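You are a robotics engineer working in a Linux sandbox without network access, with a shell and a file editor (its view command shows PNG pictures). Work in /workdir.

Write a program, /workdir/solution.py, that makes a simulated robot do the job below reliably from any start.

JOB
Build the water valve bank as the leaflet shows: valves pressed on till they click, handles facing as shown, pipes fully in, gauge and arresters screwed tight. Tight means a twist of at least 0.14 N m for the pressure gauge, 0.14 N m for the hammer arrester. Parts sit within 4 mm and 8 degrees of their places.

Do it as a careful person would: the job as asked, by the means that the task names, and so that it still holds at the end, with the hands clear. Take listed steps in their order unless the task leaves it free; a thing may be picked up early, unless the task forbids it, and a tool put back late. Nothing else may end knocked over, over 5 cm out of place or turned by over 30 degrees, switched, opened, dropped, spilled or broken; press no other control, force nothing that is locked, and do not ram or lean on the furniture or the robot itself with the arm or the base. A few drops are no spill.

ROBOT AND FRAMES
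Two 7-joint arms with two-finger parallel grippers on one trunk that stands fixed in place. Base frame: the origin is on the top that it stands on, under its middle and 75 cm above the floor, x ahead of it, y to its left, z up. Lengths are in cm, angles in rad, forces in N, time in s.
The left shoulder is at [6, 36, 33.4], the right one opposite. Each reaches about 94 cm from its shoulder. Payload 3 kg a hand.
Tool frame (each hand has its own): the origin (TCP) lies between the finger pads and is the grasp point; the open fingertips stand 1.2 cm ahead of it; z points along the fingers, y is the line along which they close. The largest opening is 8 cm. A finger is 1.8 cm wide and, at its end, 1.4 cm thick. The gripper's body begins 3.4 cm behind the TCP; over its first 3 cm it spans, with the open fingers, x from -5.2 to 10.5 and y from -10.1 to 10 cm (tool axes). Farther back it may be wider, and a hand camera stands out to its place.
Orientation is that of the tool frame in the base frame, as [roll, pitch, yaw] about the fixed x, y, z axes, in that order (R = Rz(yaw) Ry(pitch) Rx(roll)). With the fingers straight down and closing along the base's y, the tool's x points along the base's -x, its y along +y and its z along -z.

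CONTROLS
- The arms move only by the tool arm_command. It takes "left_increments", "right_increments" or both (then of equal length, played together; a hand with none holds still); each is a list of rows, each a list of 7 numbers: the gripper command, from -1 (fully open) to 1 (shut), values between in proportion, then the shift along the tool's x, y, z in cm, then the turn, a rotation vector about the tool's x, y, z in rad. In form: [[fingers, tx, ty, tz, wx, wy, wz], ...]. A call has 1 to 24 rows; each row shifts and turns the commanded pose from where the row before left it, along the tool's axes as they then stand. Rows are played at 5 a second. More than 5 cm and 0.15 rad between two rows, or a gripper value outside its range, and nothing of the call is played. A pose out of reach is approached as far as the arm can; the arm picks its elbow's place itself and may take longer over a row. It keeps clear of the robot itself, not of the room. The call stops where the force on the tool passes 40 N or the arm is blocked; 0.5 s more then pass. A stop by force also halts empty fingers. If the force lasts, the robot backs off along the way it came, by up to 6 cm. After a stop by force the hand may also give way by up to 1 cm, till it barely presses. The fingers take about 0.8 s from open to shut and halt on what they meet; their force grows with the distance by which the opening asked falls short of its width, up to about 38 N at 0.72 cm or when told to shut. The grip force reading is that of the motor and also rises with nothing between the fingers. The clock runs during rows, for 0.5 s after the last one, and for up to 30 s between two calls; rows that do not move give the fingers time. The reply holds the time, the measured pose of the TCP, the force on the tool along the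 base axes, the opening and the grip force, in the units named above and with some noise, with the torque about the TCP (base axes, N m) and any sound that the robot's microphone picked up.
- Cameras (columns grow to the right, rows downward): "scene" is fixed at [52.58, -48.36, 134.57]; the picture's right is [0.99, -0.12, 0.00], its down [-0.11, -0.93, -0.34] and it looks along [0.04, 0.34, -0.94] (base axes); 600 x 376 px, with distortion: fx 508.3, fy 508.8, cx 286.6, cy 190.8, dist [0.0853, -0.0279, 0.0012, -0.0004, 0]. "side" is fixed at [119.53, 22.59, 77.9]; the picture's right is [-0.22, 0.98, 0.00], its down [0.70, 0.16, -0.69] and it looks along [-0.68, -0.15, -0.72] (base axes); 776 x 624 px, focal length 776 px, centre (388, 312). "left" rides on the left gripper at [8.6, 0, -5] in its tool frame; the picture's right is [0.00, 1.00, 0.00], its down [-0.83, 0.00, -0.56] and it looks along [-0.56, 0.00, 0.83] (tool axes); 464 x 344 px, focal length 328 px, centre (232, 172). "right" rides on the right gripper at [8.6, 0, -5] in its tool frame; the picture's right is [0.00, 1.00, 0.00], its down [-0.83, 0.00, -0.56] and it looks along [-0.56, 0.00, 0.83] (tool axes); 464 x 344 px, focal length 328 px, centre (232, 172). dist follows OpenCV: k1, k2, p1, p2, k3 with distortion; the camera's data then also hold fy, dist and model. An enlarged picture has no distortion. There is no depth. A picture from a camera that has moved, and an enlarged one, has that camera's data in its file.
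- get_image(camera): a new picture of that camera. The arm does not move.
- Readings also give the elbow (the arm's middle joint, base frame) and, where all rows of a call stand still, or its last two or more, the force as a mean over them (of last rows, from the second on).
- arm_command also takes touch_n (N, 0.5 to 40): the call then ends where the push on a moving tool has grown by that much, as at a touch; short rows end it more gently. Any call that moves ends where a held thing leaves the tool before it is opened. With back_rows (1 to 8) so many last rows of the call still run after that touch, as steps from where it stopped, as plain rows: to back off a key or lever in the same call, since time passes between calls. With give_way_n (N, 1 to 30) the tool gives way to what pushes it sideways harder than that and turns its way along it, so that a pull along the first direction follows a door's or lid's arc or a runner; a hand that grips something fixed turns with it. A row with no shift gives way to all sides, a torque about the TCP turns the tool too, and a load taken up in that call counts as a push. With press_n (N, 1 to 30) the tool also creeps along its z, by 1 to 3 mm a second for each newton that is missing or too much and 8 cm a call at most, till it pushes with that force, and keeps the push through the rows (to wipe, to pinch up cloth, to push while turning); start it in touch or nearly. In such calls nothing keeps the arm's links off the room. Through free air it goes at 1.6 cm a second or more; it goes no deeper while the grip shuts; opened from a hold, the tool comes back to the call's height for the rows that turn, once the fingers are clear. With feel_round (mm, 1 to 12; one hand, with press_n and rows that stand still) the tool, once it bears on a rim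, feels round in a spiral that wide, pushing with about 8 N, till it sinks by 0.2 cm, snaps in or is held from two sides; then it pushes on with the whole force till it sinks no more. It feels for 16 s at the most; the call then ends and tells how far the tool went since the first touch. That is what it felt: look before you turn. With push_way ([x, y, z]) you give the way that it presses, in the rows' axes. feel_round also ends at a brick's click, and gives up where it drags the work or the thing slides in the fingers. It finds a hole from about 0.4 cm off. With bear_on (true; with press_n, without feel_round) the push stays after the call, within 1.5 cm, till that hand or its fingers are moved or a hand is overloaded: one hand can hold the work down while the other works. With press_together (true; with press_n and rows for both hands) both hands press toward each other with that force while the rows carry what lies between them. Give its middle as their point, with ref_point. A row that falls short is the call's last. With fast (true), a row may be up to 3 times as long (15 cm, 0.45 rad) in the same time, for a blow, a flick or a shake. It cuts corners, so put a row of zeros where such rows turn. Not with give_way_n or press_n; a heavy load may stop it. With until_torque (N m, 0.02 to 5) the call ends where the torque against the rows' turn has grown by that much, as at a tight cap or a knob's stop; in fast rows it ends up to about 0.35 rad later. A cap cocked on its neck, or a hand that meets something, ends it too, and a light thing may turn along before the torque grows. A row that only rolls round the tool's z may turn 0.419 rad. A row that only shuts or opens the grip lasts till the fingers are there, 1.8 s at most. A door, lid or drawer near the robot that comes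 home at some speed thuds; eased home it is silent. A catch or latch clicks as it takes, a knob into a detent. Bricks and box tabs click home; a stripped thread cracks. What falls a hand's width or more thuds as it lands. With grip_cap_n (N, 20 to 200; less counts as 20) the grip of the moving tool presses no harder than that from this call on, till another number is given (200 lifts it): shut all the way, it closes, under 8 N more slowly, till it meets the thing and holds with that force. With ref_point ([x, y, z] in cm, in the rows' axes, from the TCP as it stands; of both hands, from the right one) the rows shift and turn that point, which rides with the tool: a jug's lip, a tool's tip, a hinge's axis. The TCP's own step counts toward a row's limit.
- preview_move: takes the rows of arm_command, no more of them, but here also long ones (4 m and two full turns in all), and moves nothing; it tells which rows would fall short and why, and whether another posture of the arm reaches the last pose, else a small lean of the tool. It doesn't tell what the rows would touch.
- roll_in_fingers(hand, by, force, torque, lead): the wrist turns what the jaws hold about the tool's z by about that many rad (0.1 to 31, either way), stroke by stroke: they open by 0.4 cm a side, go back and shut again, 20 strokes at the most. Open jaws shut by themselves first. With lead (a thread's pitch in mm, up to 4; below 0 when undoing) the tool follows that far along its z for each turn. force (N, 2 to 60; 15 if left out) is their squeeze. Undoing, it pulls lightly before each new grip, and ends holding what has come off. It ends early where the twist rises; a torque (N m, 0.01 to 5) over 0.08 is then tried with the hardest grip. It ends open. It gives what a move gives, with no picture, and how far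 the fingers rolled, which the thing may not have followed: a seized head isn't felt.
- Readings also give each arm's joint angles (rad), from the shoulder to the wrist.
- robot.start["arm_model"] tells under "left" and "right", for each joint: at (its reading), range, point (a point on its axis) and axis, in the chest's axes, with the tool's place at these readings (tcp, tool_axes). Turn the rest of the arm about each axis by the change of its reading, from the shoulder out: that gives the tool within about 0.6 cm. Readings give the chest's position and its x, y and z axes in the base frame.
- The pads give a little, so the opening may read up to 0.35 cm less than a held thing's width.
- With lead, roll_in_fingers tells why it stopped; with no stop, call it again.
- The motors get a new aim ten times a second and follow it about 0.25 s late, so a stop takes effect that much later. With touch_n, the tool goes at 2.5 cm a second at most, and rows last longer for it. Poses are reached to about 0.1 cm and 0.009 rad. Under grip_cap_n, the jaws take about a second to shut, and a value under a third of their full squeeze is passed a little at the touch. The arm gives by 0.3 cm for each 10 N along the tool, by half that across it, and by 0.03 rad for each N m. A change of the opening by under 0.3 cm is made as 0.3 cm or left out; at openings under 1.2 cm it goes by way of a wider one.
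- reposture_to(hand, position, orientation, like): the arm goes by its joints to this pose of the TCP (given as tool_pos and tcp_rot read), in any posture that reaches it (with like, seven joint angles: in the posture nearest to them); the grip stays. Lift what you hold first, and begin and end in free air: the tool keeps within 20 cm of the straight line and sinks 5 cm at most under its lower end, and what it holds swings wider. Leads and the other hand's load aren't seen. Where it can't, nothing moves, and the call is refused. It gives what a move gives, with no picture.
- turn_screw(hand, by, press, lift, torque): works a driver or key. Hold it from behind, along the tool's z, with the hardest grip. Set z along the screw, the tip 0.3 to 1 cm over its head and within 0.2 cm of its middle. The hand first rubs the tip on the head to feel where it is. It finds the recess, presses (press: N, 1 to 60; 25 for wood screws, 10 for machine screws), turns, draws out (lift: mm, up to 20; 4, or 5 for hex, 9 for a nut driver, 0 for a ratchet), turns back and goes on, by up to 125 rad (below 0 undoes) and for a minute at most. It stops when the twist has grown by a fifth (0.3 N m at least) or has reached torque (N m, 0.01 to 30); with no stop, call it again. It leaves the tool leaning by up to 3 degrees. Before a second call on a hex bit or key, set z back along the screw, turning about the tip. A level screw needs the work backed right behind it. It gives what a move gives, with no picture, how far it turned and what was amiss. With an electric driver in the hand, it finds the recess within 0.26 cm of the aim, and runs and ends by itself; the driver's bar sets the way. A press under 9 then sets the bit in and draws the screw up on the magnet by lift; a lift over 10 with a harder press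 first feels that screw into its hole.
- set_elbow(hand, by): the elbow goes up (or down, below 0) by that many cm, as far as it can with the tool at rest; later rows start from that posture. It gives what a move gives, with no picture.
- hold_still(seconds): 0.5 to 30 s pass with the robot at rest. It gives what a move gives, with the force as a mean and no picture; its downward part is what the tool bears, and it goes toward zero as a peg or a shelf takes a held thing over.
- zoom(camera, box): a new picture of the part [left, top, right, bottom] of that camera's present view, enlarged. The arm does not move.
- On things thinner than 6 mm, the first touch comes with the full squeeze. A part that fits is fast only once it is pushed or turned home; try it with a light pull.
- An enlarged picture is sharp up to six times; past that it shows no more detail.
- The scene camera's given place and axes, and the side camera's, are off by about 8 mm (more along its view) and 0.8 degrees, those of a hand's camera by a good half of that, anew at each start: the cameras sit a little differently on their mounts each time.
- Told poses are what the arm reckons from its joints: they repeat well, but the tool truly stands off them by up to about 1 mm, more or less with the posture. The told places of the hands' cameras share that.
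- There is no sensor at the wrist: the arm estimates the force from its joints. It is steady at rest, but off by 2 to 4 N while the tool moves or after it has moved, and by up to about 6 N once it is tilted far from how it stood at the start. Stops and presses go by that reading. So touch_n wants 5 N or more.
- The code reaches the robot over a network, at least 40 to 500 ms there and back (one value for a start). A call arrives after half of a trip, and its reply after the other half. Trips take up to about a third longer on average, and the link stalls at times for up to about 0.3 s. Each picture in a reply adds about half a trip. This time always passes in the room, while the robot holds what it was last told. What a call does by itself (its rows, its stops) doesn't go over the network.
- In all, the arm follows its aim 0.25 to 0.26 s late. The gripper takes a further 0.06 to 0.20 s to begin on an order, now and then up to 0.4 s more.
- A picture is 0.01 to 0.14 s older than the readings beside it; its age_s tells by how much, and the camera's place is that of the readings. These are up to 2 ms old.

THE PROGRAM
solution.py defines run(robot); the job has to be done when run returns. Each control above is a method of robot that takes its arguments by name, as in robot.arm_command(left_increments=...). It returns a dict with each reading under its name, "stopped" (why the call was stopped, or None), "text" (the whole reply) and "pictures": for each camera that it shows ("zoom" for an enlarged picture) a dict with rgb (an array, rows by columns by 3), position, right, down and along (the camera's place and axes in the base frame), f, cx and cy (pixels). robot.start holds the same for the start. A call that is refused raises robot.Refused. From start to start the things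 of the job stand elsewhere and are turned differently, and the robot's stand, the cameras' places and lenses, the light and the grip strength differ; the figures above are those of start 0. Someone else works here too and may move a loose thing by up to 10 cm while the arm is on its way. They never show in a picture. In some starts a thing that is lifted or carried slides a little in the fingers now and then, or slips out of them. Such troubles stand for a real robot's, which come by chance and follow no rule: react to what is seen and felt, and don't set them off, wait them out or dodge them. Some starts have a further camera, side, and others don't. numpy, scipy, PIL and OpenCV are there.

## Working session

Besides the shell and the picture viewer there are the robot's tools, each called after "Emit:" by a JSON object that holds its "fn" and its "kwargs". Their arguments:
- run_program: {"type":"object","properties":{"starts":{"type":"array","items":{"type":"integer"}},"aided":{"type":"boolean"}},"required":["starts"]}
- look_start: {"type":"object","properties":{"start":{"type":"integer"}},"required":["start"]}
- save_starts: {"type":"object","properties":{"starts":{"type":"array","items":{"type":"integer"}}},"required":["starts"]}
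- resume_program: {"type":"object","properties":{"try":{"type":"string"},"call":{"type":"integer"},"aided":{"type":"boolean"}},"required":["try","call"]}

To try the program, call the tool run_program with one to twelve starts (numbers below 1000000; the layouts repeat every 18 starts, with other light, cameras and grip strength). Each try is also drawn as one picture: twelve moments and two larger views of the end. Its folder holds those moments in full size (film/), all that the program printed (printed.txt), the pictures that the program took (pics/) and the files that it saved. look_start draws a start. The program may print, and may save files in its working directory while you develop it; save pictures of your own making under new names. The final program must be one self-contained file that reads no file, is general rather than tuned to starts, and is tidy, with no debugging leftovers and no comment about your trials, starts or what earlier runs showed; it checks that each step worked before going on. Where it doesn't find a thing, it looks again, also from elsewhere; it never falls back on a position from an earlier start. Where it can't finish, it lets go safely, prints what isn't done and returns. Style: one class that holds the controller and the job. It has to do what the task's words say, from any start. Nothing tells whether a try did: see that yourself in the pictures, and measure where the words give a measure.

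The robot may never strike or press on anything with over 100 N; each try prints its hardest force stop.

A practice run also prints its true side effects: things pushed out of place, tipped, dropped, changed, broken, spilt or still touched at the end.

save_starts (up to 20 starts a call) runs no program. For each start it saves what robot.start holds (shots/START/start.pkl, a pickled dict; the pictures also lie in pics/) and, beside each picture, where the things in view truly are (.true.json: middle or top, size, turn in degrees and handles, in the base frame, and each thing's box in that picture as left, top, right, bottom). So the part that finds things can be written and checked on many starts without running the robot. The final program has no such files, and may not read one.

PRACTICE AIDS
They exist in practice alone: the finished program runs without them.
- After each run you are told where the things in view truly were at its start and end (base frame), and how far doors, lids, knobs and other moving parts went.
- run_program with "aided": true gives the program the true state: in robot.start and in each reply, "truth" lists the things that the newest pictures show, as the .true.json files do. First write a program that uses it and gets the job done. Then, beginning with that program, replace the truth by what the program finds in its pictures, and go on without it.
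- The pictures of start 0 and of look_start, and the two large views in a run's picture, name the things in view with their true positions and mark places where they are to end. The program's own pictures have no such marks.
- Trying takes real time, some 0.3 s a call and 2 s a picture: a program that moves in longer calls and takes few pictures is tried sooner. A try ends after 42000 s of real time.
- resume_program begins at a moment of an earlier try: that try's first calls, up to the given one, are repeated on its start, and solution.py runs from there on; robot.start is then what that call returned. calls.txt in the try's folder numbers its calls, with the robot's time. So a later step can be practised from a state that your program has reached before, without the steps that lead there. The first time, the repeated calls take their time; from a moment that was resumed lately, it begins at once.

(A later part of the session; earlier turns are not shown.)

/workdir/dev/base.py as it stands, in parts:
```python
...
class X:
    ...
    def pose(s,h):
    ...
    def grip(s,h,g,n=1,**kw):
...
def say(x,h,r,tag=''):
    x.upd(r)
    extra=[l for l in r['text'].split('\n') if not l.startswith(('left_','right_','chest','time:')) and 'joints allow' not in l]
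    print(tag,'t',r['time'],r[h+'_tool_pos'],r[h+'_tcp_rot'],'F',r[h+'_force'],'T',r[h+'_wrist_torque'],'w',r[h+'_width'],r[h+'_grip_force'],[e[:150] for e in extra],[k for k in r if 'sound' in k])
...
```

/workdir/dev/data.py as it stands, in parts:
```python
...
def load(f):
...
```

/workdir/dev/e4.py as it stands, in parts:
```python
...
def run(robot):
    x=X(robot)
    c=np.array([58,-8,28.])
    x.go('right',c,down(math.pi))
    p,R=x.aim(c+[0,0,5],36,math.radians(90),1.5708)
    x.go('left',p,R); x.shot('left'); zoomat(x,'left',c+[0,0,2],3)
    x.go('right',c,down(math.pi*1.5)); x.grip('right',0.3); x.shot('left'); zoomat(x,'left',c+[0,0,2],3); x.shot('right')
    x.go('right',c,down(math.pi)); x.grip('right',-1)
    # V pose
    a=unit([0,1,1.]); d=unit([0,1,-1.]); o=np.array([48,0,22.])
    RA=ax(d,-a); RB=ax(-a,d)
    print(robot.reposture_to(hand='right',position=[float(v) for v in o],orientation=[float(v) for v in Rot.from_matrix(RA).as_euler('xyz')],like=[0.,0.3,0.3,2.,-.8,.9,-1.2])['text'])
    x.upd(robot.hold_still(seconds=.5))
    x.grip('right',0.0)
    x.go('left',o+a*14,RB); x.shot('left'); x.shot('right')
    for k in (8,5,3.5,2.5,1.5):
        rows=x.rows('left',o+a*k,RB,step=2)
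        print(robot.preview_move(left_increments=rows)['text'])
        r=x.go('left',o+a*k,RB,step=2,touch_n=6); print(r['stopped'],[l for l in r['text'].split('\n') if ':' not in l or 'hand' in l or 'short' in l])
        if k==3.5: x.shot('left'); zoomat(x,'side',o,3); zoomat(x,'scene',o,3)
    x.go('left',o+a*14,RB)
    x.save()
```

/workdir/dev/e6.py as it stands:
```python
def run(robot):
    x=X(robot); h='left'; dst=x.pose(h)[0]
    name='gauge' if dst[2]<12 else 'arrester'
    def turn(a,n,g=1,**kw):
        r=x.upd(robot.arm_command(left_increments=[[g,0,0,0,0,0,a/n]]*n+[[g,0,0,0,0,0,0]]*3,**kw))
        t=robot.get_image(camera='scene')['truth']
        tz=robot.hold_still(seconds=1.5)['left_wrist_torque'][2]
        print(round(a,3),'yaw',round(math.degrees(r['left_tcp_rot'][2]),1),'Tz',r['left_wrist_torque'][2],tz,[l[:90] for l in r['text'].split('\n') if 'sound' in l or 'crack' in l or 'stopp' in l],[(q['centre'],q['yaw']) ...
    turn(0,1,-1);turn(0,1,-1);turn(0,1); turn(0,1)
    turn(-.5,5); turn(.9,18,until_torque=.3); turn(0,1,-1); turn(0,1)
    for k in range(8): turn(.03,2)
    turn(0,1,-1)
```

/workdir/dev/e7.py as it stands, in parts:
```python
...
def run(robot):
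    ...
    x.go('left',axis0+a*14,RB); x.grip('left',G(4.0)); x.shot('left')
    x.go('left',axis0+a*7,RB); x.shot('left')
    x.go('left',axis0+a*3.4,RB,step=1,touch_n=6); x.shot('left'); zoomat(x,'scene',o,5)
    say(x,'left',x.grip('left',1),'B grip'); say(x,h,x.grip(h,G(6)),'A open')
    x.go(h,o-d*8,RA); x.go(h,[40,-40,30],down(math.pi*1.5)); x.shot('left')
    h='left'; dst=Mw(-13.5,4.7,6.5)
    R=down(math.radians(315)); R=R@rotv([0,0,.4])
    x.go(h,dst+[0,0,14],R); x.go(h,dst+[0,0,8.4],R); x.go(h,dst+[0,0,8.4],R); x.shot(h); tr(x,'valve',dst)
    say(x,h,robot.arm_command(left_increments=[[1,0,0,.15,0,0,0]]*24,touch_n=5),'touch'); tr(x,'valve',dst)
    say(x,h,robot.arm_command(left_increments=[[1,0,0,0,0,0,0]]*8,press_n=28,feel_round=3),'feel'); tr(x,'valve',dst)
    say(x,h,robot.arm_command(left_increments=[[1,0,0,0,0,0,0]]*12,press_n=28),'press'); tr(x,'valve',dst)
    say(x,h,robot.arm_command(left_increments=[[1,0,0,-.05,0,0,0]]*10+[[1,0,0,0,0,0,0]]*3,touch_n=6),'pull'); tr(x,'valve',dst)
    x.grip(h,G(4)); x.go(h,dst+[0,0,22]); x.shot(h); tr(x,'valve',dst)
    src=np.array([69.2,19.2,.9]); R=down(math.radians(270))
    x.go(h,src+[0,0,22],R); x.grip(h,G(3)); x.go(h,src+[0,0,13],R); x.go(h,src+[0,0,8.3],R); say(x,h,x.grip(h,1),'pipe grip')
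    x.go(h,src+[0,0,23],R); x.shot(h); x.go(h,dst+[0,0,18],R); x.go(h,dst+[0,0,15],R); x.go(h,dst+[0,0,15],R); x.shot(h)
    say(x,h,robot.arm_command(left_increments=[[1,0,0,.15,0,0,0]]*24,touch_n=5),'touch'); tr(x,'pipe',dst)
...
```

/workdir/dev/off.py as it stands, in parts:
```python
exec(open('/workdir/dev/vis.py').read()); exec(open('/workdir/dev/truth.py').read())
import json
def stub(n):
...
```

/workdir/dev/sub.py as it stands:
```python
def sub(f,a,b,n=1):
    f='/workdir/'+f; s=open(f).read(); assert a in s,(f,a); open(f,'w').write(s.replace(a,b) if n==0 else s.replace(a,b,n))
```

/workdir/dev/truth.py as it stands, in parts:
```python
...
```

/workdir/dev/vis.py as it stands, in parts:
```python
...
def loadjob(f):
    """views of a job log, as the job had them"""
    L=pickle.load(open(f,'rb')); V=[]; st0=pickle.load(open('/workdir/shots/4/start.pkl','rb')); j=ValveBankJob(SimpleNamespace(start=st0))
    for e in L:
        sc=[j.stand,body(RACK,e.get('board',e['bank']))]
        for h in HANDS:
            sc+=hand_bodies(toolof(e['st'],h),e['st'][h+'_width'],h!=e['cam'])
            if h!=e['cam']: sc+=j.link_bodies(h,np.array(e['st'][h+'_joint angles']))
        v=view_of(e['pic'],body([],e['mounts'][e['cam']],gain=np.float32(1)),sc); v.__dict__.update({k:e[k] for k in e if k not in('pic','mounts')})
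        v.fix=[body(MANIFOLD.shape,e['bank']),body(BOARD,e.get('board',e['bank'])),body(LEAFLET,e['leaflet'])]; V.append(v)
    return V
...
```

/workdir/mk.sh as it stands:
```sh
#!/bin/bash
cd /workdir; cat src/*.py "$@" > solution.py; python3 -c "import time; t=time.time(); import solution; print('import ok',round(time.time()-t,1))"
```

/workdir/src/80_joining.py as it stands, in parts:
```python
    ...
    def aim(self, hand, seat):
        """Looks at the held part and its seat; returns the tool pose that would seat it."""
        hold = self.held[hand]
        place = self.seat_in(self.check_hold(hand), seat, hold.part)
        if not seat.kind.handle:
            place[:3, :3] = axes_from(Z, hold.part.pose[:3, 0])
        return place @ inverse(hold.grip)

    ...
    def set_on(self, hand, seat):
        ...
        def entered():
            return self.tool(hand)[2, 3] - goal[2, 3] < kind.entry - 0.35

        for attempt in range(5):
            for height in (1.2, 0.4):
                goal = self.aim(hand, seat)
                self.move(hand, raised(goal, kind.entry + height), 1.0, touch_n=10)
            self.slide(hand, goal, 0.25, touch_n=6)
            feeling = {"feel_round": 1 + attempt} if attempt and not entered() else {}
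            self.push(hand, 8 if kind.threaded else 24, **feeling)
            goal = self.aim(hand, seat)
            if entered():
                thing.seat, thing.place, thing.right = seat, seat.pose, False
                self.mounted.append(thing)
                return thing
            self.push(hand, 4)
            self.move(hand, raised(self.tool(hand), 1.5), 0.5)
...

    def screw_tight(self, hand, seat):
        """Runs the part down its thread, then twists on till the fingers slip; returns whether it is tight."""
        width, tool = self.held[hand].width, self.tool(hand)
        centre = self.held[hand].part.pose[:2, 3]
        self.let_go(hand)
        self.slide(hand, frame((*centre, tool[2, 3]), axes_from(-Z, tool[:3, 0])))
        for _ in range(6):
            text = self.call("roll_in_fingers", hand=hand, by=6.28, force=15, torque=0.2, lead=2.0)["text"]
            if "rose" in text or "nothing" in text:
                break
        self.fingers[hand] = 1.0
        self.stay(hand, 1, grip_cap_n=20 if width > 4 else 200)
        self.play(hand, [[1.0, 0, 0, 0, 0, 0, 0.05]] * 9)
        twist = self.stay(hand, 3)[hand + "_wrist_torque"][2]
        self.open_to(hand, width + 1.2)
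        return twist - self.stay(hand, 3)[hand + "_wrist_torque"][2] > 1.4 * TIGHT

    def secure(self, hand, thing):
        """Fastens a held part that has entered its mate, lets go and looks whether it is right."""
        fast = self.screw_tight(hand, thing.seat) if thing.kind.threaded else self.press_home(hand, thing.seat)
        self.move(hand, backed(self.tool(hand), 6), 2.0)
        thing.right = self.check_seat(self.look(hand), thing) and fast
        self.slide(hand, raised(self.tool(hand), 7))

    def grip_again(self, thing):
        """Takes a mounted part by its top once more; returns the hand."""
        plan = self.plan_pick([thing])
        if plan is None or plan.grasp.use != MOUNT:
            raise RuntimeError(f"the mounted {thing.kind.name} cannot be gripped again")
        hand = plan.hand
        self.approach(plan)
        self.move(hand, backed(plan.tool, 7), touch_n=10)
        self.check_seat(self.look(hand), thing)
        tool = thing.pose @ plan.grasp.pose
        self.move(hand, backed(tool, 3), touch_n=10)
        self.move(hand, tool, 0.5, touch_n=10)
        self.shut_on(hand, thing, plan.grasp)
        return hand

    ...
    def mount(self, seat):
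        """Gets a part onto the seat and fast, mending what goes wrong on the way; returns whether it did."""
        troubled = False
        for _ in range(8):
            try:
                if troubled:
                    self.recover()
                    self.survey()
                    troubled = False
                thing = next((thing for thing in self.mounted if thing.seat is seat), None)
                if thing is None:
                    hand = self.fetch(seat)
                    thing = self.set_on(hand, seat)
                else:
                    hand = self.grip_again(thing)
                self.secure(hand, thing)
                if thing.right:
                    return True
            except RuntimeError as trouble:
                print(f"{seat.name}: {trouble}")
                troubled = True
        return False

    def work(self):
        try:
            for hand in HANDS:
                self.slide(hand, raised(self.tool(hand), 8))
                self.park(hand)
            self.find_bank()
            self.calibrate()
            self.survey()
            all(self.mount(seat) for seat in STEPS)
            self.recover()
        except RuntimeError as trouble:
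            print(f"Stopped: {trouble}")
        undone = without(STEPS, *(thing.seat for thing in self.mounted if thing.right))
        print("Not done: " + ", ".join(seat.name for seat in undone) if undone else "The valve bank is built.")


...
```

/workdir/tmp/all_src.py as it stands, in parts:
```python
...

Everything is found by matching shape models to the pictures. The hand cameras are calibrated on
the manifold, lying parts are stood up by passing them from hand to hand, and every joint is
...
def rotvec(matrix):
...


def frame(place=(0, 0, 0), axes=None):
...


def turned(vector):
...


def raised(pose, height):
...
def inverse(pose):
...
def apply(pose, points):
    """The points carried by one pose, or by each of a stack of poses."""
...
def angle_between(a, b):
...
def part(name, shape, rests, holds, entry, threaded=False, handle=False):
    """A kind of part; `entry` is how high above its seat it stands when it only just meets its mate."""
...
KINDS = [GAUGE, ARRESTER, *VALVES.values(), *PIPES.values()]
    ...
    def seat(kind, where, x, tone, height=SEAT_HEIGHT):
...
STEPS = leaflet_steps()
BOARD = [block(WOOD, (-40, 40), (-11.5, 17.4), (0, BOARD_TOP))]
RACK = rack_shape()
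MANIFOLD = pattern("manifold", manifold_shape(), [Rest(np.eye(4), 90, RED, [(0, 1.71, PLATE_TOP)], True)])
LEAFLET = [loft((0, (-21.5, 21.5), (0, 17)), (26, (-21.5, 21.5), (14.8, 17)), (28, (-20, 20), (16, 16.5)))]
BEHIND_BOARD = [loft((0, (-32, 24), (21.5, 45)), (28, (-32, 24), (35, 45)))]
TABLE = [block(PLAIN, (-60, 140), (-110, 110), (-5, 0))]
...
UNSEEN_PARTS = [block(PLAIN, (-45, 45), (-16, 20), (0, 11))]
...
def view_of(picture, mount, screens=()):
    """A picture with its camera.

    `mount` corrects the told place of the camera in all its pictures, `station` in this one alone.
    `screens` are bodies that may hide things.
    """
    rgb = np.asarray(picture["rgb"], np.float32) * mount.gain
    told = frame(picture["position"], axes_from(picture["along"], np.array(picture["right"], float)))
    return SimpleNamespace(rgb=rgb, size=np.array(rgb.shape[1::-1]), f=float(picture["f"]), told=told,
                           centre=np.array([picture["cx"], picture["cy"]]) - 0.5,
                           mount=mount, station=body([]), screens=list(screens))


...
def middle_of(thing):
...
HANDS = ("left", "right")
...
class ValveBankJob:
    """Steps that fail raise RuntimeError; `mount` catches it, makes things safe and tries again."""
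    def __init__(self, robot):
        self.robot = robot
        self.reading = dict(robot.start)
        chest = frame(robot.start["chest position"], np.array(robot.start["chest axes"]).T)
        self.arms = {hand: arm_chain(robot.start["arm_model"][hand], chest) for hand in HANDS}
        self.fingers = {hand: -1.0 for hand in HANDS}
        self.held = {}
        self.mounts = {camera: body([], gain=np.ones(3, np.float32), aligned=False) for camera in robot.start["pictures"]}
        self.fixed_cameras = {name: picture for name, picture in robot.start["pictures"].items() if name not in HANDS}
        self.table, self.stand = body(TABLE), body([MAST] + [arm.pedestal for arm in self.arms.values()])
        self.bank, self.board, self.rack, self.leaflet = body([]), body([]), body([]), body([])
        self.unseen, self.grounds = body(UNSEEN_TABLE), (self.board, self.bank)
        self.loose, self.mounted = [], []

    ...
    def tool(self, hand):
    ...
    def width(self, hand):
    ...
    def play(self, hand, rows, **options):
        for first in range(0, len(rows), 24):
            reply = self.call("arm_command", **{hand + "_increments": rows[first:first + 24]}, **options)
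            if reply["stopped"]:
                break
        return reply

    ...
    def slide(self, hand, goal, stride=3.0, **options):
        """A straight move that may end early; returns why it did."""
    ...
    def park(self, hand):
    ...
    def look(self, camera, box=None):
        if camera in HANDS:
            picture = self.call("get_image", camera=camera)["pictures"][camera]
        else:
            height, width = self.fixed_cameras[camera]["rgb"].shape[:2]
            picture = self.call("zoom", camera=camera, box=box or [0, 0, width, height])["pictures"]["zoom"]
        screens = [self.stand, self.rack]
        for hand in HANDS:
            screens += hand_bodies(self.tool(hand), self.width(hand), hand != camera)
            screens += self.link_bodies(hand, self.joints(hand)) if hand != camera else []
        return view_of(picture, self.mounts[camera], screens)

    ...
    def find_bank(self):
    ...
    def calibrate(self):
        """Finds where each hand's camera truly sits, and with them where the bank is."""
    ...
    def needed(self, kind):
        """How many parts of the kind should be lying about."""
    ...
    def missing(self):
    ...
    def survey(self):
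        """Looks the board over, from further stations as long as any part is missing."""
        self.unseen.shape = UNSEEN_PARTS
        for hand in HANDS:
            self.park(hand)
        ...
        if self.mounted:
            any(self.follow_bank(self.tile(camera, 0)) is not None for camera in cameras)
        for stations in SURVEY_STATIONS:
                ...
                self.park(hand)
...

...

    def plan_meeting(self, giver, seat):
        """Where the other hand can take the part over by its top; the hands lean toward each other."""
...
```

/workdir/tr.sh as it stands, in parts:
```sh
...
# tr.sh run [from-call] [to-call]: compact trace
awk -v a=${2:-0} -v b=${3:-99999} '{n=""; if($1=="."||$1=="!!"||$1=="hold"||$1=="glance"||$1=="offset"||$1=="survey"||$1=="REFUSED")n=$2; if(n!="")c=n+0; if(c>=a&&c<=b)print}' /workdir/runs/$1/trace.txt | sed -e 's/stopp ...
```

View /workdir/tmp/m.png

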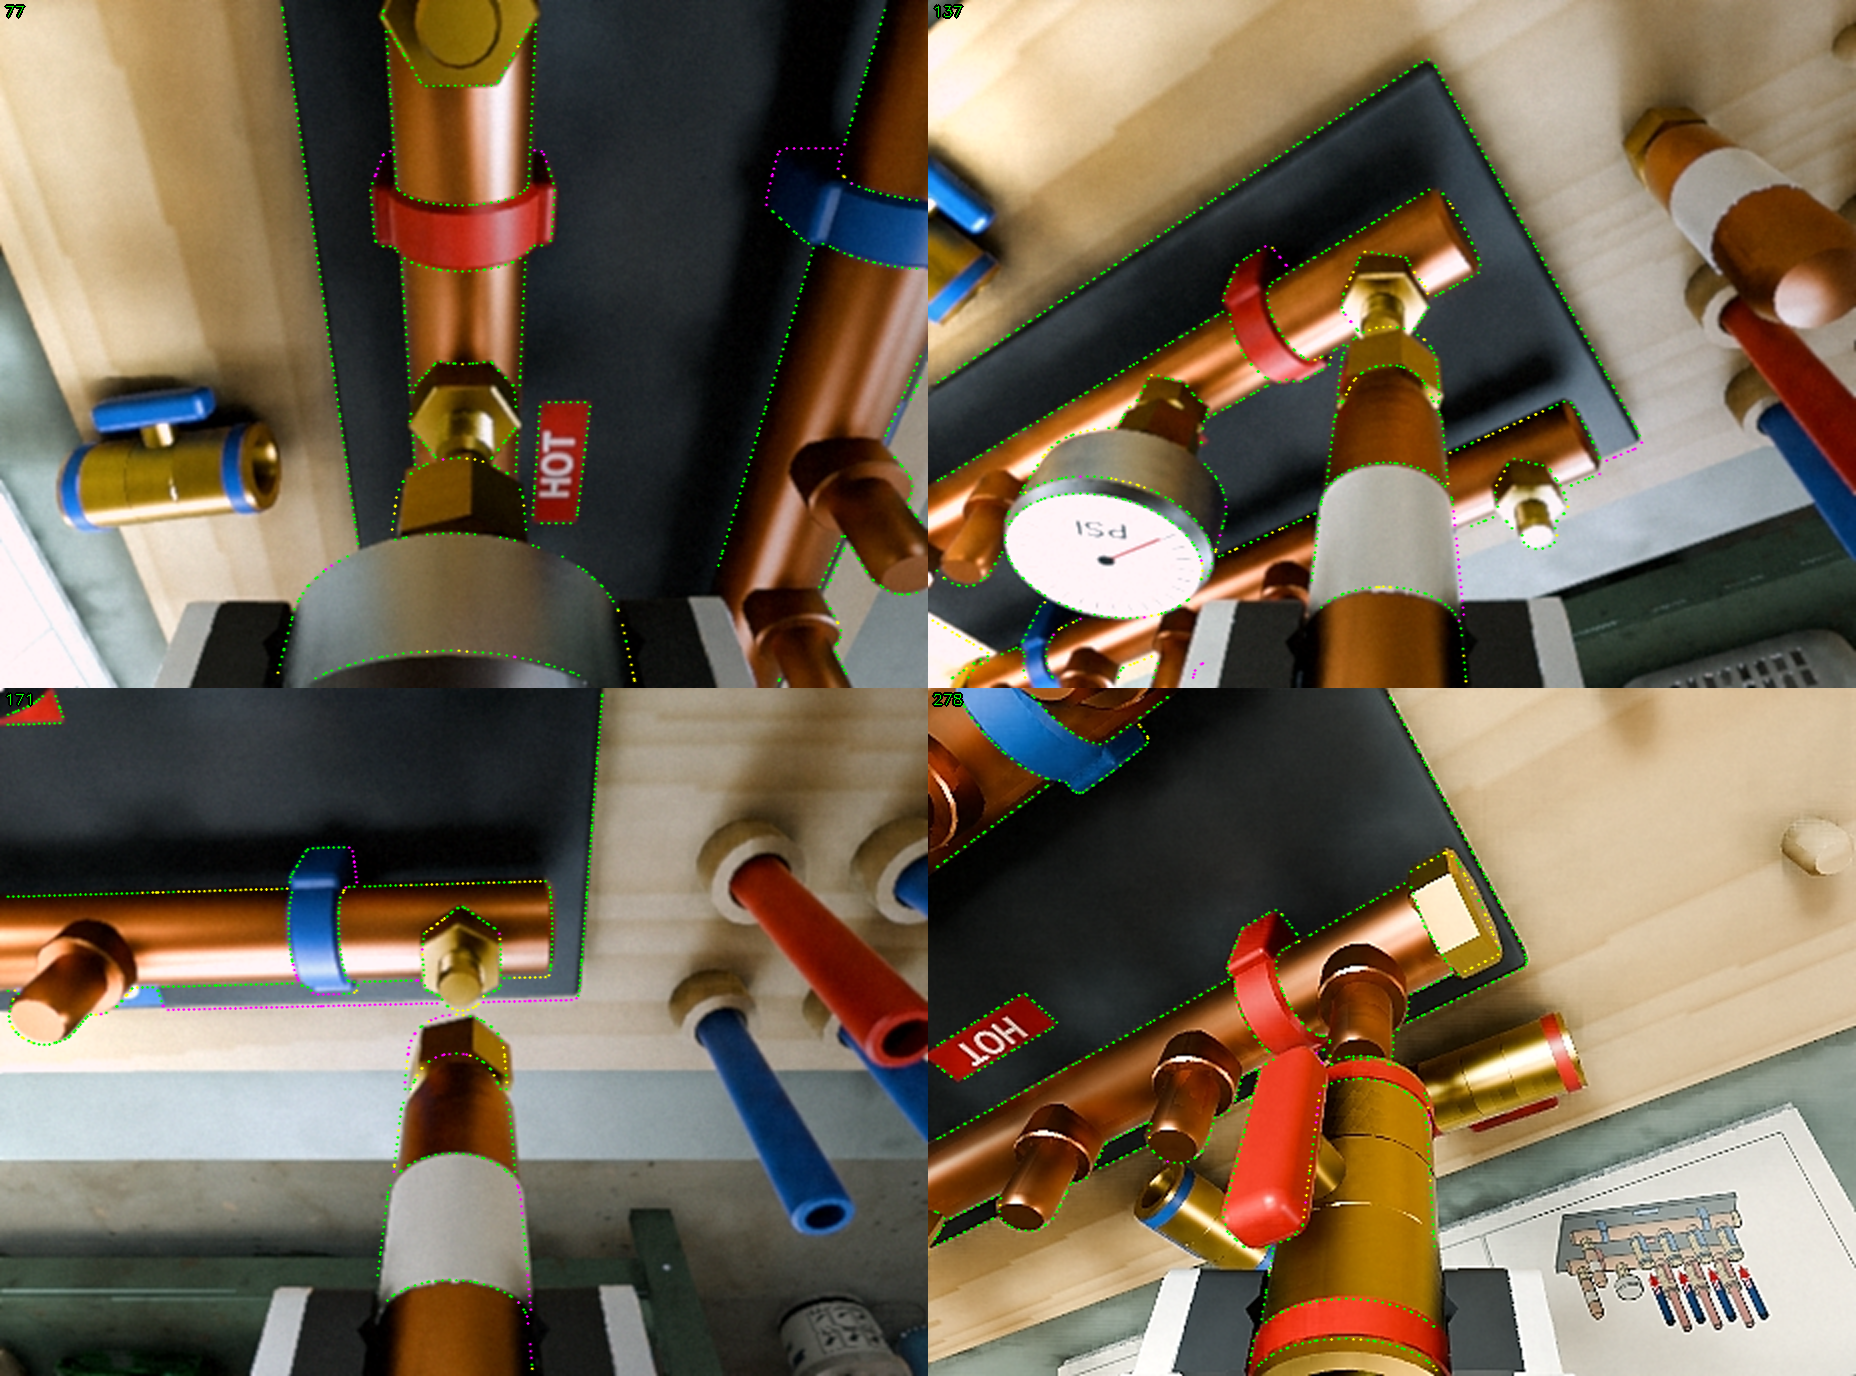

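```bash
cd /workdir && cat > dev/log.py <<'E'

# ======== dev only
import pickle, time, traceback, io, os
RESUME=None
MTRUE=turned(math.pi/4*Z)@frame((40,-32.5,0))
def R_(v,n=2): return np.round(np.asarray(v,float),n).tolist()
GLOBALS=[*KINDS,*STEPS,*(k.shape for k in KINDS),MANIFOLD.shape,BOARD,RACK,LEAFLET,BEHIND_BOARD,UNSEEN_PARTS,TABLE]
GID={id(g):k for k,g in enumerate(GLOBALS)}
def dump_state(j):
    b=io.BytesIO(); p=pickle.Pickler(b); p.persistent_id=lambda o: GID.get(id(o))
    d={k:v for k,v in j.__dict__.items() if k not in('robot','arms','stand','fixed_cameras','reading') and not callable(v)}
    p.dump(d); return b.getvalue()
def load_state(data):
    u=pickle.Unpickler(io.BytesIO(data)); u.persistent_load=lambda k: GLOBALS[k]; return u.load()
class Spy:
    def __init__(s,r): s.r=r; s.start=r.start; s.Refused=r.Refused; s.log=[]; s.stack=[]; s.st=dict(r.start); s.truth=r.start.get('truth'); s.n=0; s.states={}
    def __getattr__(s,name):
        def f(**kw):
            try: rep=getattr(s.r,name)(**kw)
            except s.r.Refused as e:
                print('   REFUSED',s.n,name,kw.get('hand'),R_(kw.get('position',0),0),str(e)[:150]); raise
            s.n+=1
            s.st.update({k:v for k,v in rep.items() if k!='pictures'})
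            h=kw.get('hand') or ('left' if 'left_increments' in kw else 'right')
            if name in('zoom','get_image'):
                s.truth=rep.get('truth'); j=s.job; pic=dict(list(rep['pictures'].values())[0])
                pic['rgb']=cv2.imencode('.jpg',np.asarray(pic['rgb'],np.uint8),[cv2.IMWRITE_JPEG_QUALITY,98,cv2.IMWRITE_JPEG_SAMPLING_FACTOR,cv2.IMWRITE_JPEG_SAMPLING_FACTOR_444])[1]
                s.log.append(dict(cam=kw['camera'],tag='/'.join(s.stack[1:]),n=s.n,step=len(j.mounted),pic=pic,truth=rep.get('truth'),st={k:v for k,v in s.st.items() if k.startswith(('left_','right_','time'))},state=dump_state(j),
                    mounts={k:m.pose for k,m in j.mounts.items()},mounted=[p.seat.name for p in j.mounted],taken={k:v.taken for k,v in j.held.items()},bank=j.bank.pose,board=j.board.pose,leaflet=j.leaflet.pose,loose=[(p.kind.name,p.pose) for p in j.loose],held={k:(v.part.kind.name,v.grip) for k,v in j.held.items()}))
            elif name!='preview_move':
                extra=[l for l in rep['text'].split('\n') if not l.startswith(('left_','right_','time','chest','truth','stops so far')) and l.strip() and 'joints allow' not in l]
                opts={k:v for k,v in kw.items() if k in('touch_n','press_n','feel_round','until_torque','by')}
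                d=np.abs(np.array(rep[h+'_joint angles'])-kw['like']).max() if 'like' in kw else 0
                if extra or d>.3 or 'press_n' in kw or 'by' in kw or s.stack[-1]=='screw_tight' and len(kw.get(h+'_increments',()))==3:
                    print(f"    . {s.n} t{rep['time']:.0f} {s.stack[-1]} {name[:4]} {h[0]} {opts} p{R_(rep[h+'_tool_pos'])} F{rep[h+'_force']} Tz{rep[h+'_wrist_torque'][2]} w{rep[h+'_width']}",f'dq{d:.1f}'*int(d>.3),[e[:150] for e in extra])
            return rep
        return f
def near_truth(spy,c,name):
    ts=[t for t in spy.truth or [] if name.split()[-1] in t['name'] and (name.split()[0] in t['name'])]
    return min(ts,key=lambda t:np.linalg.norm(np.subtract(t['centre'],c)),default=None)
def centre_of(p): return apply(p.pose,p.kind.middle+(.7*X if p.kind.handle else 0))
def err(spy,p):
    t=near_truth(spy,centre_of(p),p.kind.name)
    return '' if t is None else f"err{R_(centre_of(p)-t['centre'])} y{t['yaw']} t{t['tilt']}/{math.degrees(math.acos(np.clip(p.pose[2,2],-1,1))):.0f}"
def inM(p): return R_(apply(inverse(MTRUE),p),1)
LASTFIT=[0]; FITS=[]
_fit=fit
def fit(*a,**k):
    LASTFIT[0]=_fit(*a,**k); FITS.append(LASTFIT[0]); return LASTFIT[0]
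def spied(robot):
    spy=Spy(robot)
    if RESUME:
        saved=pickle.load(open(f'/workdir/runs/{RESUME[0]}/states.pkl','rb')); now=robot.start; spy.start=saved['start']; spy.n=RESUME[1]
    j=ValveBankJob(spy); spy.job=j; cpu={}
    if RESUME:
        j.__dict__.update(load_state(saved[RESUME[1]])); j.reading.update(now)
        j.find_bank=j.calibrate=lambda:None; j.resumed=True
    spy.states['start']=dict(spy.start)
    def wrap(name):
        f=getattr(j,name)
        def g(*a,**k):
            spy.stack.append(name); t=time.process_time(); nf=len(FITS)
            if name=='mount': print(f"== {a[0].name} call {spy.n} t{spy.st['time']} cpu {time.process_time():.0f}")
            if name in('mount','inspect') or name=='survey' and not j.held: spy.states[spy.n]=dump_state(j)
            try: r=f(*a,**k)
            except RuntimeError as e:
                if not hasattr(e,'told'): e.told=1; print('   !!',spy.n,'/'.join(spy.stack[2:]),e,'fit',round(LASTFIT[0],2))
                raise
            finally: spy.stack.pop(); cpu[name]=cpu.get(name,0)+time.process_time()-t
            if name=='calibrate': d=inverse(MTRUE)@j.bank.pose; print('  bank',R_(d[:3,3]),R_(rotvec(d)[2],4),{k:R_(m.pose[:3,3]) if k in HANDS else bool(m.aligned) for k,m in j.mounts.items()},'leaflet',R_((inverse(MTRUE)@j.leaflet.pose)[:2,3],1),j.leaflet.shape is LEAFLET)
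            if name=='survey': print('  survey',spy.n,'missing',[k.name for k in j.missing()],[(p.kind.name[:1]+p.kind.name.split()[-1][:1],inM(middle_of(p)),R_(p.match)) for p in j.loose if getattr(p,'match',1)<.75],f'{time.process_time()-t:.0f}s')
            if name=='plan_pick': print('  plan',r and (r.hand,r.part.kind.name,inM(middle_of(r.part)),'use',r.grasp.use,'w',r.grasp.width,round(r.opening,2),'lean',R_(angle_between(r.tool[:3,2],-Z)),'cost',R_(r.cost)),f'{time.process_time()-t:.1f}s')
            if name=='plan_meeting': print('  meeting',r and (inM(r.offer[:3,3]),R_(r.cost),R_(r.grasp.cost)),f'{time.process_time()-t:.1f}s')
            if name=='glance': print('  glance',spy.n,r,err(spy,a[1]),'loose',len(j.loose),'of',sum(j.needed(k) for k in KINDS))
            if name=='check_hold': h=j.held[a[0]]; print(f"  hold {spy.n} {spy.stack[-1]} m{R_(FITS[nf:])}{' SLID' if h.taken is h.grip else ''} w{j.width(a[0])} tcp{R_(inverse(h.grip)[:3,3])} ax{R_(h.grip[:3,2],3)}",err(spy,h.part))
            if name=='follow_bank': spy.bankfit=R_(FITS[nf:])
            if name=='aim': d=inverse(MTRUE)@j.bank.pose; print(f"   aim m{spy.bankfit} part-seat",R_(j.held[a[0]].part.pose[:3,3]-(r@j.held[a[0]].grip)[:3,3]),'bank',R_(d[:2,3]),R_(np.degrees(rotvec(d)[2]),1),'spin',R_(rotvec(r[:3,:3]@j.tool(a[0])[:3,:3].T),3))
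            if name=='check_seat': d=inverse(a[1].seat.pose)@a[1].place; print(f"  offset {spy.n} {a[1].seat.name} {r} m{spy.bankfit} {LASTFIT[0]:.2f} z{R_(d[2,3])} spin{R_(np.degrees(rotvec(d)[2]),1)}",err(spy,a[1]))
            return r
        setattr(j,name,g)
    for n in 'work mount calibrate survey plan_pick plan_meeting glance check_hold aim check_seat follow_bank grip_again pick hand_over put_down set_on secure screw_tight press_home recover fetch travel peer find_bank align_fixed_cameras withdraw placing inspect retire'.split():
        if hasattr(j,n): wrap(n)
    return spy,j,cpu
def run(robot):
    import sys
    spy,j,cpu=spied(robot); out=sys.stdout; sys.stdout=open('trace.txt','w',buffering=1)
    try:
        if RESUME: spy.stack.append('work'); j.begin=lambda:None
        j.work()
    except Exception: traceback.print_exc(file=sys.stdout)
    finally:
        sys.stdout.close(); sys.stdout=out; L=open('trace.txt').read().split('\n')
        print('troubles',sum('!!' in l for l in L),[l[6:110] for l in L if '!!' in l][:3]); print(L[-2][:150])
        pickle.dump(spy.log,open('log.pkl','wb')); pickle.dump(spy.states,open('states.pkl','wb')); print('cpu',round(time.process_time()),{k:round(v) for k,v in cpu.items() if v>40 and k not in('work','mount','fetch')})
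E
python3 - <<'E'
exec(open('/workdir/dev/sub.py').read())
sub('src/80_joining.py','''    def work(self):
        try:
            for hand in HANDS:
                self.slide(hand, raised(self.tool(hand), 8))
                self.park(hand)
            self.find_bank()
            self.calibrate()
            self.survey()
''','''    def begin(self):
        for hand in HANDS:
            self.slide(hand, raised(self.tool(hand), 8))
            self.park(hand)
        self.find_bank()
        self.calibrate()
        self.survey()

    def work(self):
        try:
            self.begin()
''')
sub('src/80_joining.py','''                thing = next((thing for thing in self.mounted if thing.seat is seat), None)
                if thing is None:''','''                thing = next((thing for thing in self.mounted if thing.seat is seat), None)
                if thing and thing.right:
                    return True
                if thing is None:''')
sub('src/80_joining.py','''                self.secure(hand, thing)
                if thing.right:
                    return True
''','''                self.secure(hand, thing)
''')
sub('dev/log.py',"        j.find_bank=j.calibrate=lambda:None; j.resumed=True\n","")
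sub('dev/vis.py',"    L=pickle.load(open(f,'rb')); V=[]; st0=","    L=pickle.load(open(f,'rb')); V=[]\n    for e in L:\n        if e['pic']['rgb'].ndim<3: e['pic']['rgb']=cv2.imdecode(e['pic']['rgb'],1)\n    st0=")
E
cat > rs.sh <<'E'
#!/bin/bash
# rs.sh RUN CALL: dev build that resumes
cd /workdir; sed "s/^RESUME=None/RESUME=('$1',$2)/" dev/log.py > tmp/log_rs.py; ./mk.sh tmp/log_rs.py
E
chmod +x rs.sh; ./mk.sh dev/log.py; df -h /workdir | tail -1; du -sh runs
```

```text
import ok 1.1
/dev/vda        252G  2.9G   79G   4% /
1.3G	runs
```

Emit:
{"fn": "run_program", "kwargs": {"starts": [0,100], "aided": true}}

```text
start 0: the program ran to its end; ended at 8 s after 5 calls; force stops 0; side effects: none; picture: runs/018_start0/film.png
truly, at the start (base frame, cm): blue pipe middle [73.0, 15.4, 5.9], turned 45.0 degrees; blue pipe middle [80.0, 22.5, 5.9], turned 45.0 degrees; blue pipe middle [72.7, 22.8, 5.9], turned 45.0 degrees; blue pipe middle [76.5, 19.0, 5.9], turned 45.0 degrees; red pipe middle [69.2, 19.2, 5.9], turned 45.0 degrees; red pipe middle [76.2, 26.3, 5.9], turned 45.0 degrees; red pipe middle [81.5, 27.7, 5.9], turned 45.0 degrees; blue valve middle [33.3, -30.2, 1.8], turned -113.0 degrees; blue valve middle [41.6, 15.5, 2.0], turned 54.0 degrees; blue valve middle [26.9, -13.3, 2.0], turned 42.0 degrees; blue valve middle [28.6, -21.4, 2.0], turned 125.0 degrees; red valve middle [21.1, -18.7, 2.0], turned 29.0 degrees; red valve middle [32.1, 4.3, 2.0], turned 132.0 degrees; red valve middle [25.3, -3.1, 2.0], turned 88.0 degrees; pressure gauge middle [71.3, 37.4, 3.3], turned -130.0 degrees; hammer arrester middle [64.5, 23.5, 5.8], turned 45.0 degrees
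truly, at the end (base frame, cm): blue pipe middle [73.0, 15.4, 5.9], turned 45.0 degrees; blue pipe middle [80.0, 22.5, 5.9], turned 45.0 degrees; blue pipe middle [72.7, 22.8, 5.9], turned 45.0 degrees; blue pipe middle [76.5, 19.0, 5.9], turned 45.0 degrees; red pipe middle [69.2, 19.2, 5.9], turned 45.0 degrees; red pipe middle [76.2, 26.3, 5.9], turned 45.0 degrees; red pipe middle [81.5, 27.7, 5.9], turned 45.0 degrees; blue valve middle [33.3, -30.2, 1.8], turned -113.0 degrees; blue valve middle [41.6, 15.5, 2.0], turned 54.0 degrees; blue valve middle [26.9, -13.3, 2.0], turned 42.0 degrees; blue valve middle [28.6, -21.4, 2.0], turned 125.0 degrees; red valve middle [21.1, -18.7, 2.0], turned 29.0 degrees; red valve middle [32.1, 4.3, 2.0], turned 132.0 degrees; red valve middle [25.3, -3.1, 2.0], turned 88.0 degrees; pressure gauge middle [71.3, 37.4, 3.3], turned -130.0 degrees; hammer arrester middle [64.5, 23.5, 5.8], turned 45.0 degrees
troubles 0 []
_pickle.PicklingError: Can't pickle <class '<run_path>.Solid'>: import of module '<run_path>' failed
cpu 2 {}

start 100: the program ran to its end; ended at 7 s after 5 calls; force stops 0; side effects: none; picture: runs/018_start100/film.png
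truly, at the start (base frame, cm): blue pipe middle [73.0, 15.4, 5.9], turned 45.0 degrees; blue pipe middle [80.0, 22.5, 5.9], turned 45.0 degrees; blue pipe middle [72.7, 22.8, 5.9], turned 45.0 degrees; blue pipe middle [76.5, 19.0, 5.9], turned 45.0 degrees; red pipe middle [69.1, 19.3, 5.9], turned 45.0 degrees; red pipe middle [76.2, 26.3, 5.9], turned 45.0 degrees; red pipe middle [81.4, 27.8, 5.9], turned 45.0 degrees; blue valve middle [24.0, -12.9, 2.0], turned 14.0 degrees; blue valve middle [25.3, 3.0, 2.0], turned 47.0 degrees; blue valve middle [40.0, -23.7, 1.8], turned -23.0 degrees; blue valve middle [32.2, -30.9, 1.4], turned -47.0 degrees; red valve middle [15.8, -7.9, 2.0], turned 141.0 degrees; red valve middle [36.8, -10.7, 2.1], turned 147.0 degrees; red valve middle [21.7, -2.1, 2.0], turned 83.0 degrees; pressure gauge middle [66.9, 40.8, 3.3], turned 127.0 degrees; hammer arrester middle [64.5, 23.5, 5.8], turned 45.0 degrees
truly, at the end (base frame, cm): blue pipe middle [73.0, 15.4, 5.9], turned 45.0 degrees; blue pipe middle [80.0, 22.5, 5.9], turned 45.0 degrees; blue pipe middle [72.7, 22.8, 5.9], turned 45.0 degrees; blue pipe middle [76.5, 19.0, 5.9], turned 45.0 degrees; red pipe middle [69.1, 19.3, 5.9], turned 45.0 degrees; red pipe middle [76.2, 26.3, 5.9], turned 45.0 degrees; red pipe middle [81.4, 27.8, 5.9], turned 45.0 degrees; blue valve middle [24.0, -12.9, 2.0], turned 14.0 degrees; blue valve middle [25.3, 3.0, 2.0], turned 47.0 degrees; blue valve middle [40.0, -23.7, 1.8], turned -23.0 degrees; blue valve middle [32.2, -30.9, 1.4], turned -47.0 degrees; red valve middle [15.8, -7.9, 2.0], turned 141.0 degrees; red valve middle [36.8, -10.7, 2.1], turned 147.0 degrees; red valve middle [21.7, -2.1, 2.0], turned 83.0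 degrees; pressure gauge middle [66.9, 40.8, 3.3], turned 127.0 degrees; hammer arrester middle [64.5, 23.5, 5.8], turned 45.0 degrees
troubles 0 []
_pickle.PicklingError: Can't pickle <class '<run_path>.Solid'>: import of module '<run_path>' failed
cpu 2 {}
```

```bash
cd /workdir && sed -i 's/UNSEEN_PARTS,TABLE\]/UNSEEN_PARTS,UNSEEN_TABLE,TABLE]/' dev/log.py && ./mk.sh dev/log.py && rm -rf runs/018_* && cat > tmp/h1.py <<'E'
exec(open('/workdir/dev/off.py').read()); exec(open('/workdir/dev/log.py').read())
j=stub(4); d=load_state(dump_state(j)); print(list(d), d['loose'][0].kind is j.loose[0].kind, d['grounds'][0] is d['board'], len(dump_state(j)))
E
python3 tmp/h1.py
```

```text
import ok 1.3
['fingers', 'held', 'mounts', 'table', 'bank', 'board', 'rack', 'leaflet', 'unseen', 'grounds', 'loose', 'mounted'] True True 4972
```

Emit:
{"fn": "run_program", "kwargs": {"starts": [0,100], "aided": true}}

```text
start 0: the program ran to its end; ended at 1489 s after 614 calls; force stops 0; side effects: none; picture: runs/019_start0/film.png
truly, at the start (base frame, cm): blue pipe middle [73.0, 15.4, 5.9], turned 45.0 degrees; blue pipe middle [80.0, 22.5, 5.9], turned 45.0 degrees; blue pipe middle [72.7, 22.8, 5.9], turned 45.0 degrees; blue pipe middle [76.5, 19.0, 5.9], turned 45.0 degrees; red pipe middle [69.2, 19.2, 5.9], turned 45.0 degrees; red pipe middle [76.2, 26.3, 5.9], turned 45.0 degrees; red pipe middle [81.5, 27.7, 5.9], turned 45.0 degrees; blue valve middle [33.3, -30.2, 1.8], turned -113.0 degrees; blue valve middle [41.6, 15.5, 2.0], turned 54.0 degrees; blue valve middle [26.9, -13.3, 2.0], turned 42.0 degrees; blue valve middle [28.6, -21.4, 2.0], turned 125.0 degrees; red valve middle [21.1, -18.7, 2.0], turned 29.0 degrees; red valve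 middle [32.1, 4.3, 2.0], turned 132.0 degrees; red valve middle [25.3, -3.1, 2.0], turned 88.0 degrees; pressure gauge middle [71.3, 37.4, 3.3], turned -130.0 degrees; hammer arrester middle [64.5, 23.5, 5.8], turned 45.0 degrees
truly, at the end (base frame, cm): blue pipe middle [73.0, 15.4, 5.9], turned 45.0 degrees; blue pipe middle [80.1, 22.5, 5.9], turned 45.0 degrees; blue pipe middle [72.7, 22.8, 5.9], turned 45.0 degrees; blue pipe middle [76.5, 19.0, 5.9], turned 45.0 degrees; red pipe middle [69.2, 19.2, 5.9], turned 45.0 degrees; red pipe middle [76.2, 26.3, 5.9], turned 45.0 degrees; red pipe middle [81.5, 27.7, 5.9], turned 45.0 degrees; blue valve middle [33.4, -30.2, 1.8], turned -114.0 degrees; blue valve middle [41.6, 15.5, 2.0], turned 54.0 degrees; blue valve middle [26.9, -13.3, 2.0], turned 42.0 degrees; blue valve middle [28.6, -21.4, 2.0], turned 125.0 degrees; red valve middle [38.8, -1.2, 9.5], turned 44.0 degrees; red valve middle [32.1, 4.3, 2.0], turned 132.0 degrees; red valve middle [42.7, 2.7, 9.5], turned 44.0 degrees; pressure gauge middle [51.6, 12.5, 8.9], turned -144.0 degrees; hammer arrester middle [63.7, 11.7, 11.4], turned 59.0 degrees
troubles 24 ['52 peer/travel the right arm cannot reach there fit 0.93', '276 fetch/survey/peer/travel the right arm cannot reach there fit 0.93', '287 fetch no red valve could be taken fit 0.13']
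Not done: red valve at port 3, blue valve at port 1, blue valve at port 2, blue valve at port 3, blue valve at port 4, red pipe at port 1, red pipe at
cpu 335 {'survey': 106, 'plan_pick': 153, 'pick': 45}

start 100: the program ran to its end; ended at 2786 s after 1052 calls; force stops 0; side effects: none; picture: runs/019_start100/film.png
truly, at the start (base frame, cm): blue pipe middle [73.0, 15.4, 5.9], turned 45.0 degrees; blue pipe middle [80.0, 22.5, 5.9], turned 45.0 degrees; blue pipe middle [72.7, 22.8, 5.9], turned 45.0 degrees; blue pipe middle [76.5, 19.0, 5.9], turned 45.0 degrees; red pipe middle [69.1, 19.3, 5.9], turned 45.0 degrees; red pipe middle [76.2, 26.3, 5.9], turned 45.0 degrees; red pipe middle [81.4, 27.8, 5.9], turned 45.0 degrees; blue valve middle [24.0, -12.9, 2.0], turned 14.0 degrees; blue valve middle [25.3, 3.0, 2.0], turned 47.0 degrees; blue valve middle [40.0, -23.7, 1.8], turned -23.0 degrees; blue valve middle [32.2, -30.9, 1.4], turned -47.0 degrees; red valve middle [15.8, -7.9, 2.0], turned 141.0 degrees; red valve middle [36.8, -10.7, 2.1], turned 147.0 degrees; red valve middle [21.7, -2.1, 2.0], turned 83.0 degrees; pressure gauge middle [66.9, 40.8, 3.3], turned 127.0 degrees; hammer arrester middle [64.5, 23.5, 5.8], turned 45.0 degrees
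truly, at the end (base frame, cm): blue pipe middle [73.0, 15.4, 5.9], turned 45.0 degrees; blue pipe middle [80.1, 22.5, 5.9], turned 45.0 degrees; blue pipe middle [72.7, 22.8, 5.9], turned 45.0 degrees; blue pipe middle [76.5, 19.0, 5.9], turned 45.0 degrees; red pipe middle [69.2, 19.3, 5.9], turned 45.0 degrees; red pipe middle [76.2, 26.3, 5.9], turned 45.0 degrees; red pipe middle [81.5, 27.8, 5.9], turned 45.0 degrees; blue valve middle [24.0, -12.9, 2.0], turned 14.0 degrees; blue valve middle [25.3, 3.1, 2.0], turned 47.0 degrees; blue valve middle [40.2, -23.8, 1.7], turned -24.0 degrees; blue valve middle [32.2, -30.9, 1.4], turned -47.0 degrees; red valve middle [42.9, 2.6, 9.5], turned -134.0 degrees; red valve middle [36.9, -10.7, 2.1], turned 147.0 degrees; red valve middle [38.9, -1.3, 9.5], turned 45.0 degrees; pressure gauge middle [51.7, 12.4, 8.9], turned 111.0 degrees; hammer arrester middle [57.4, 18.0, 11.4], turned 89.0 degrees
troubles 40 ['46 peer/travel the right arm cannot reach there fit 0.55', '59 peer/travel the right arm cannot reach there fit 0.63', '308 fetch/survey/peer/travel the right arm cannot reach there fit 0.9']
Not done: red valve at port 3, blue valve at port 1, blue valve at port 2, blue valve at port 3, blue valve at port 4, red pipe at port 1, red pipe at
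cpu 918 {'travel': 57, 'peer': 43, 'survey': 793, 'plan_pick': 76}
```

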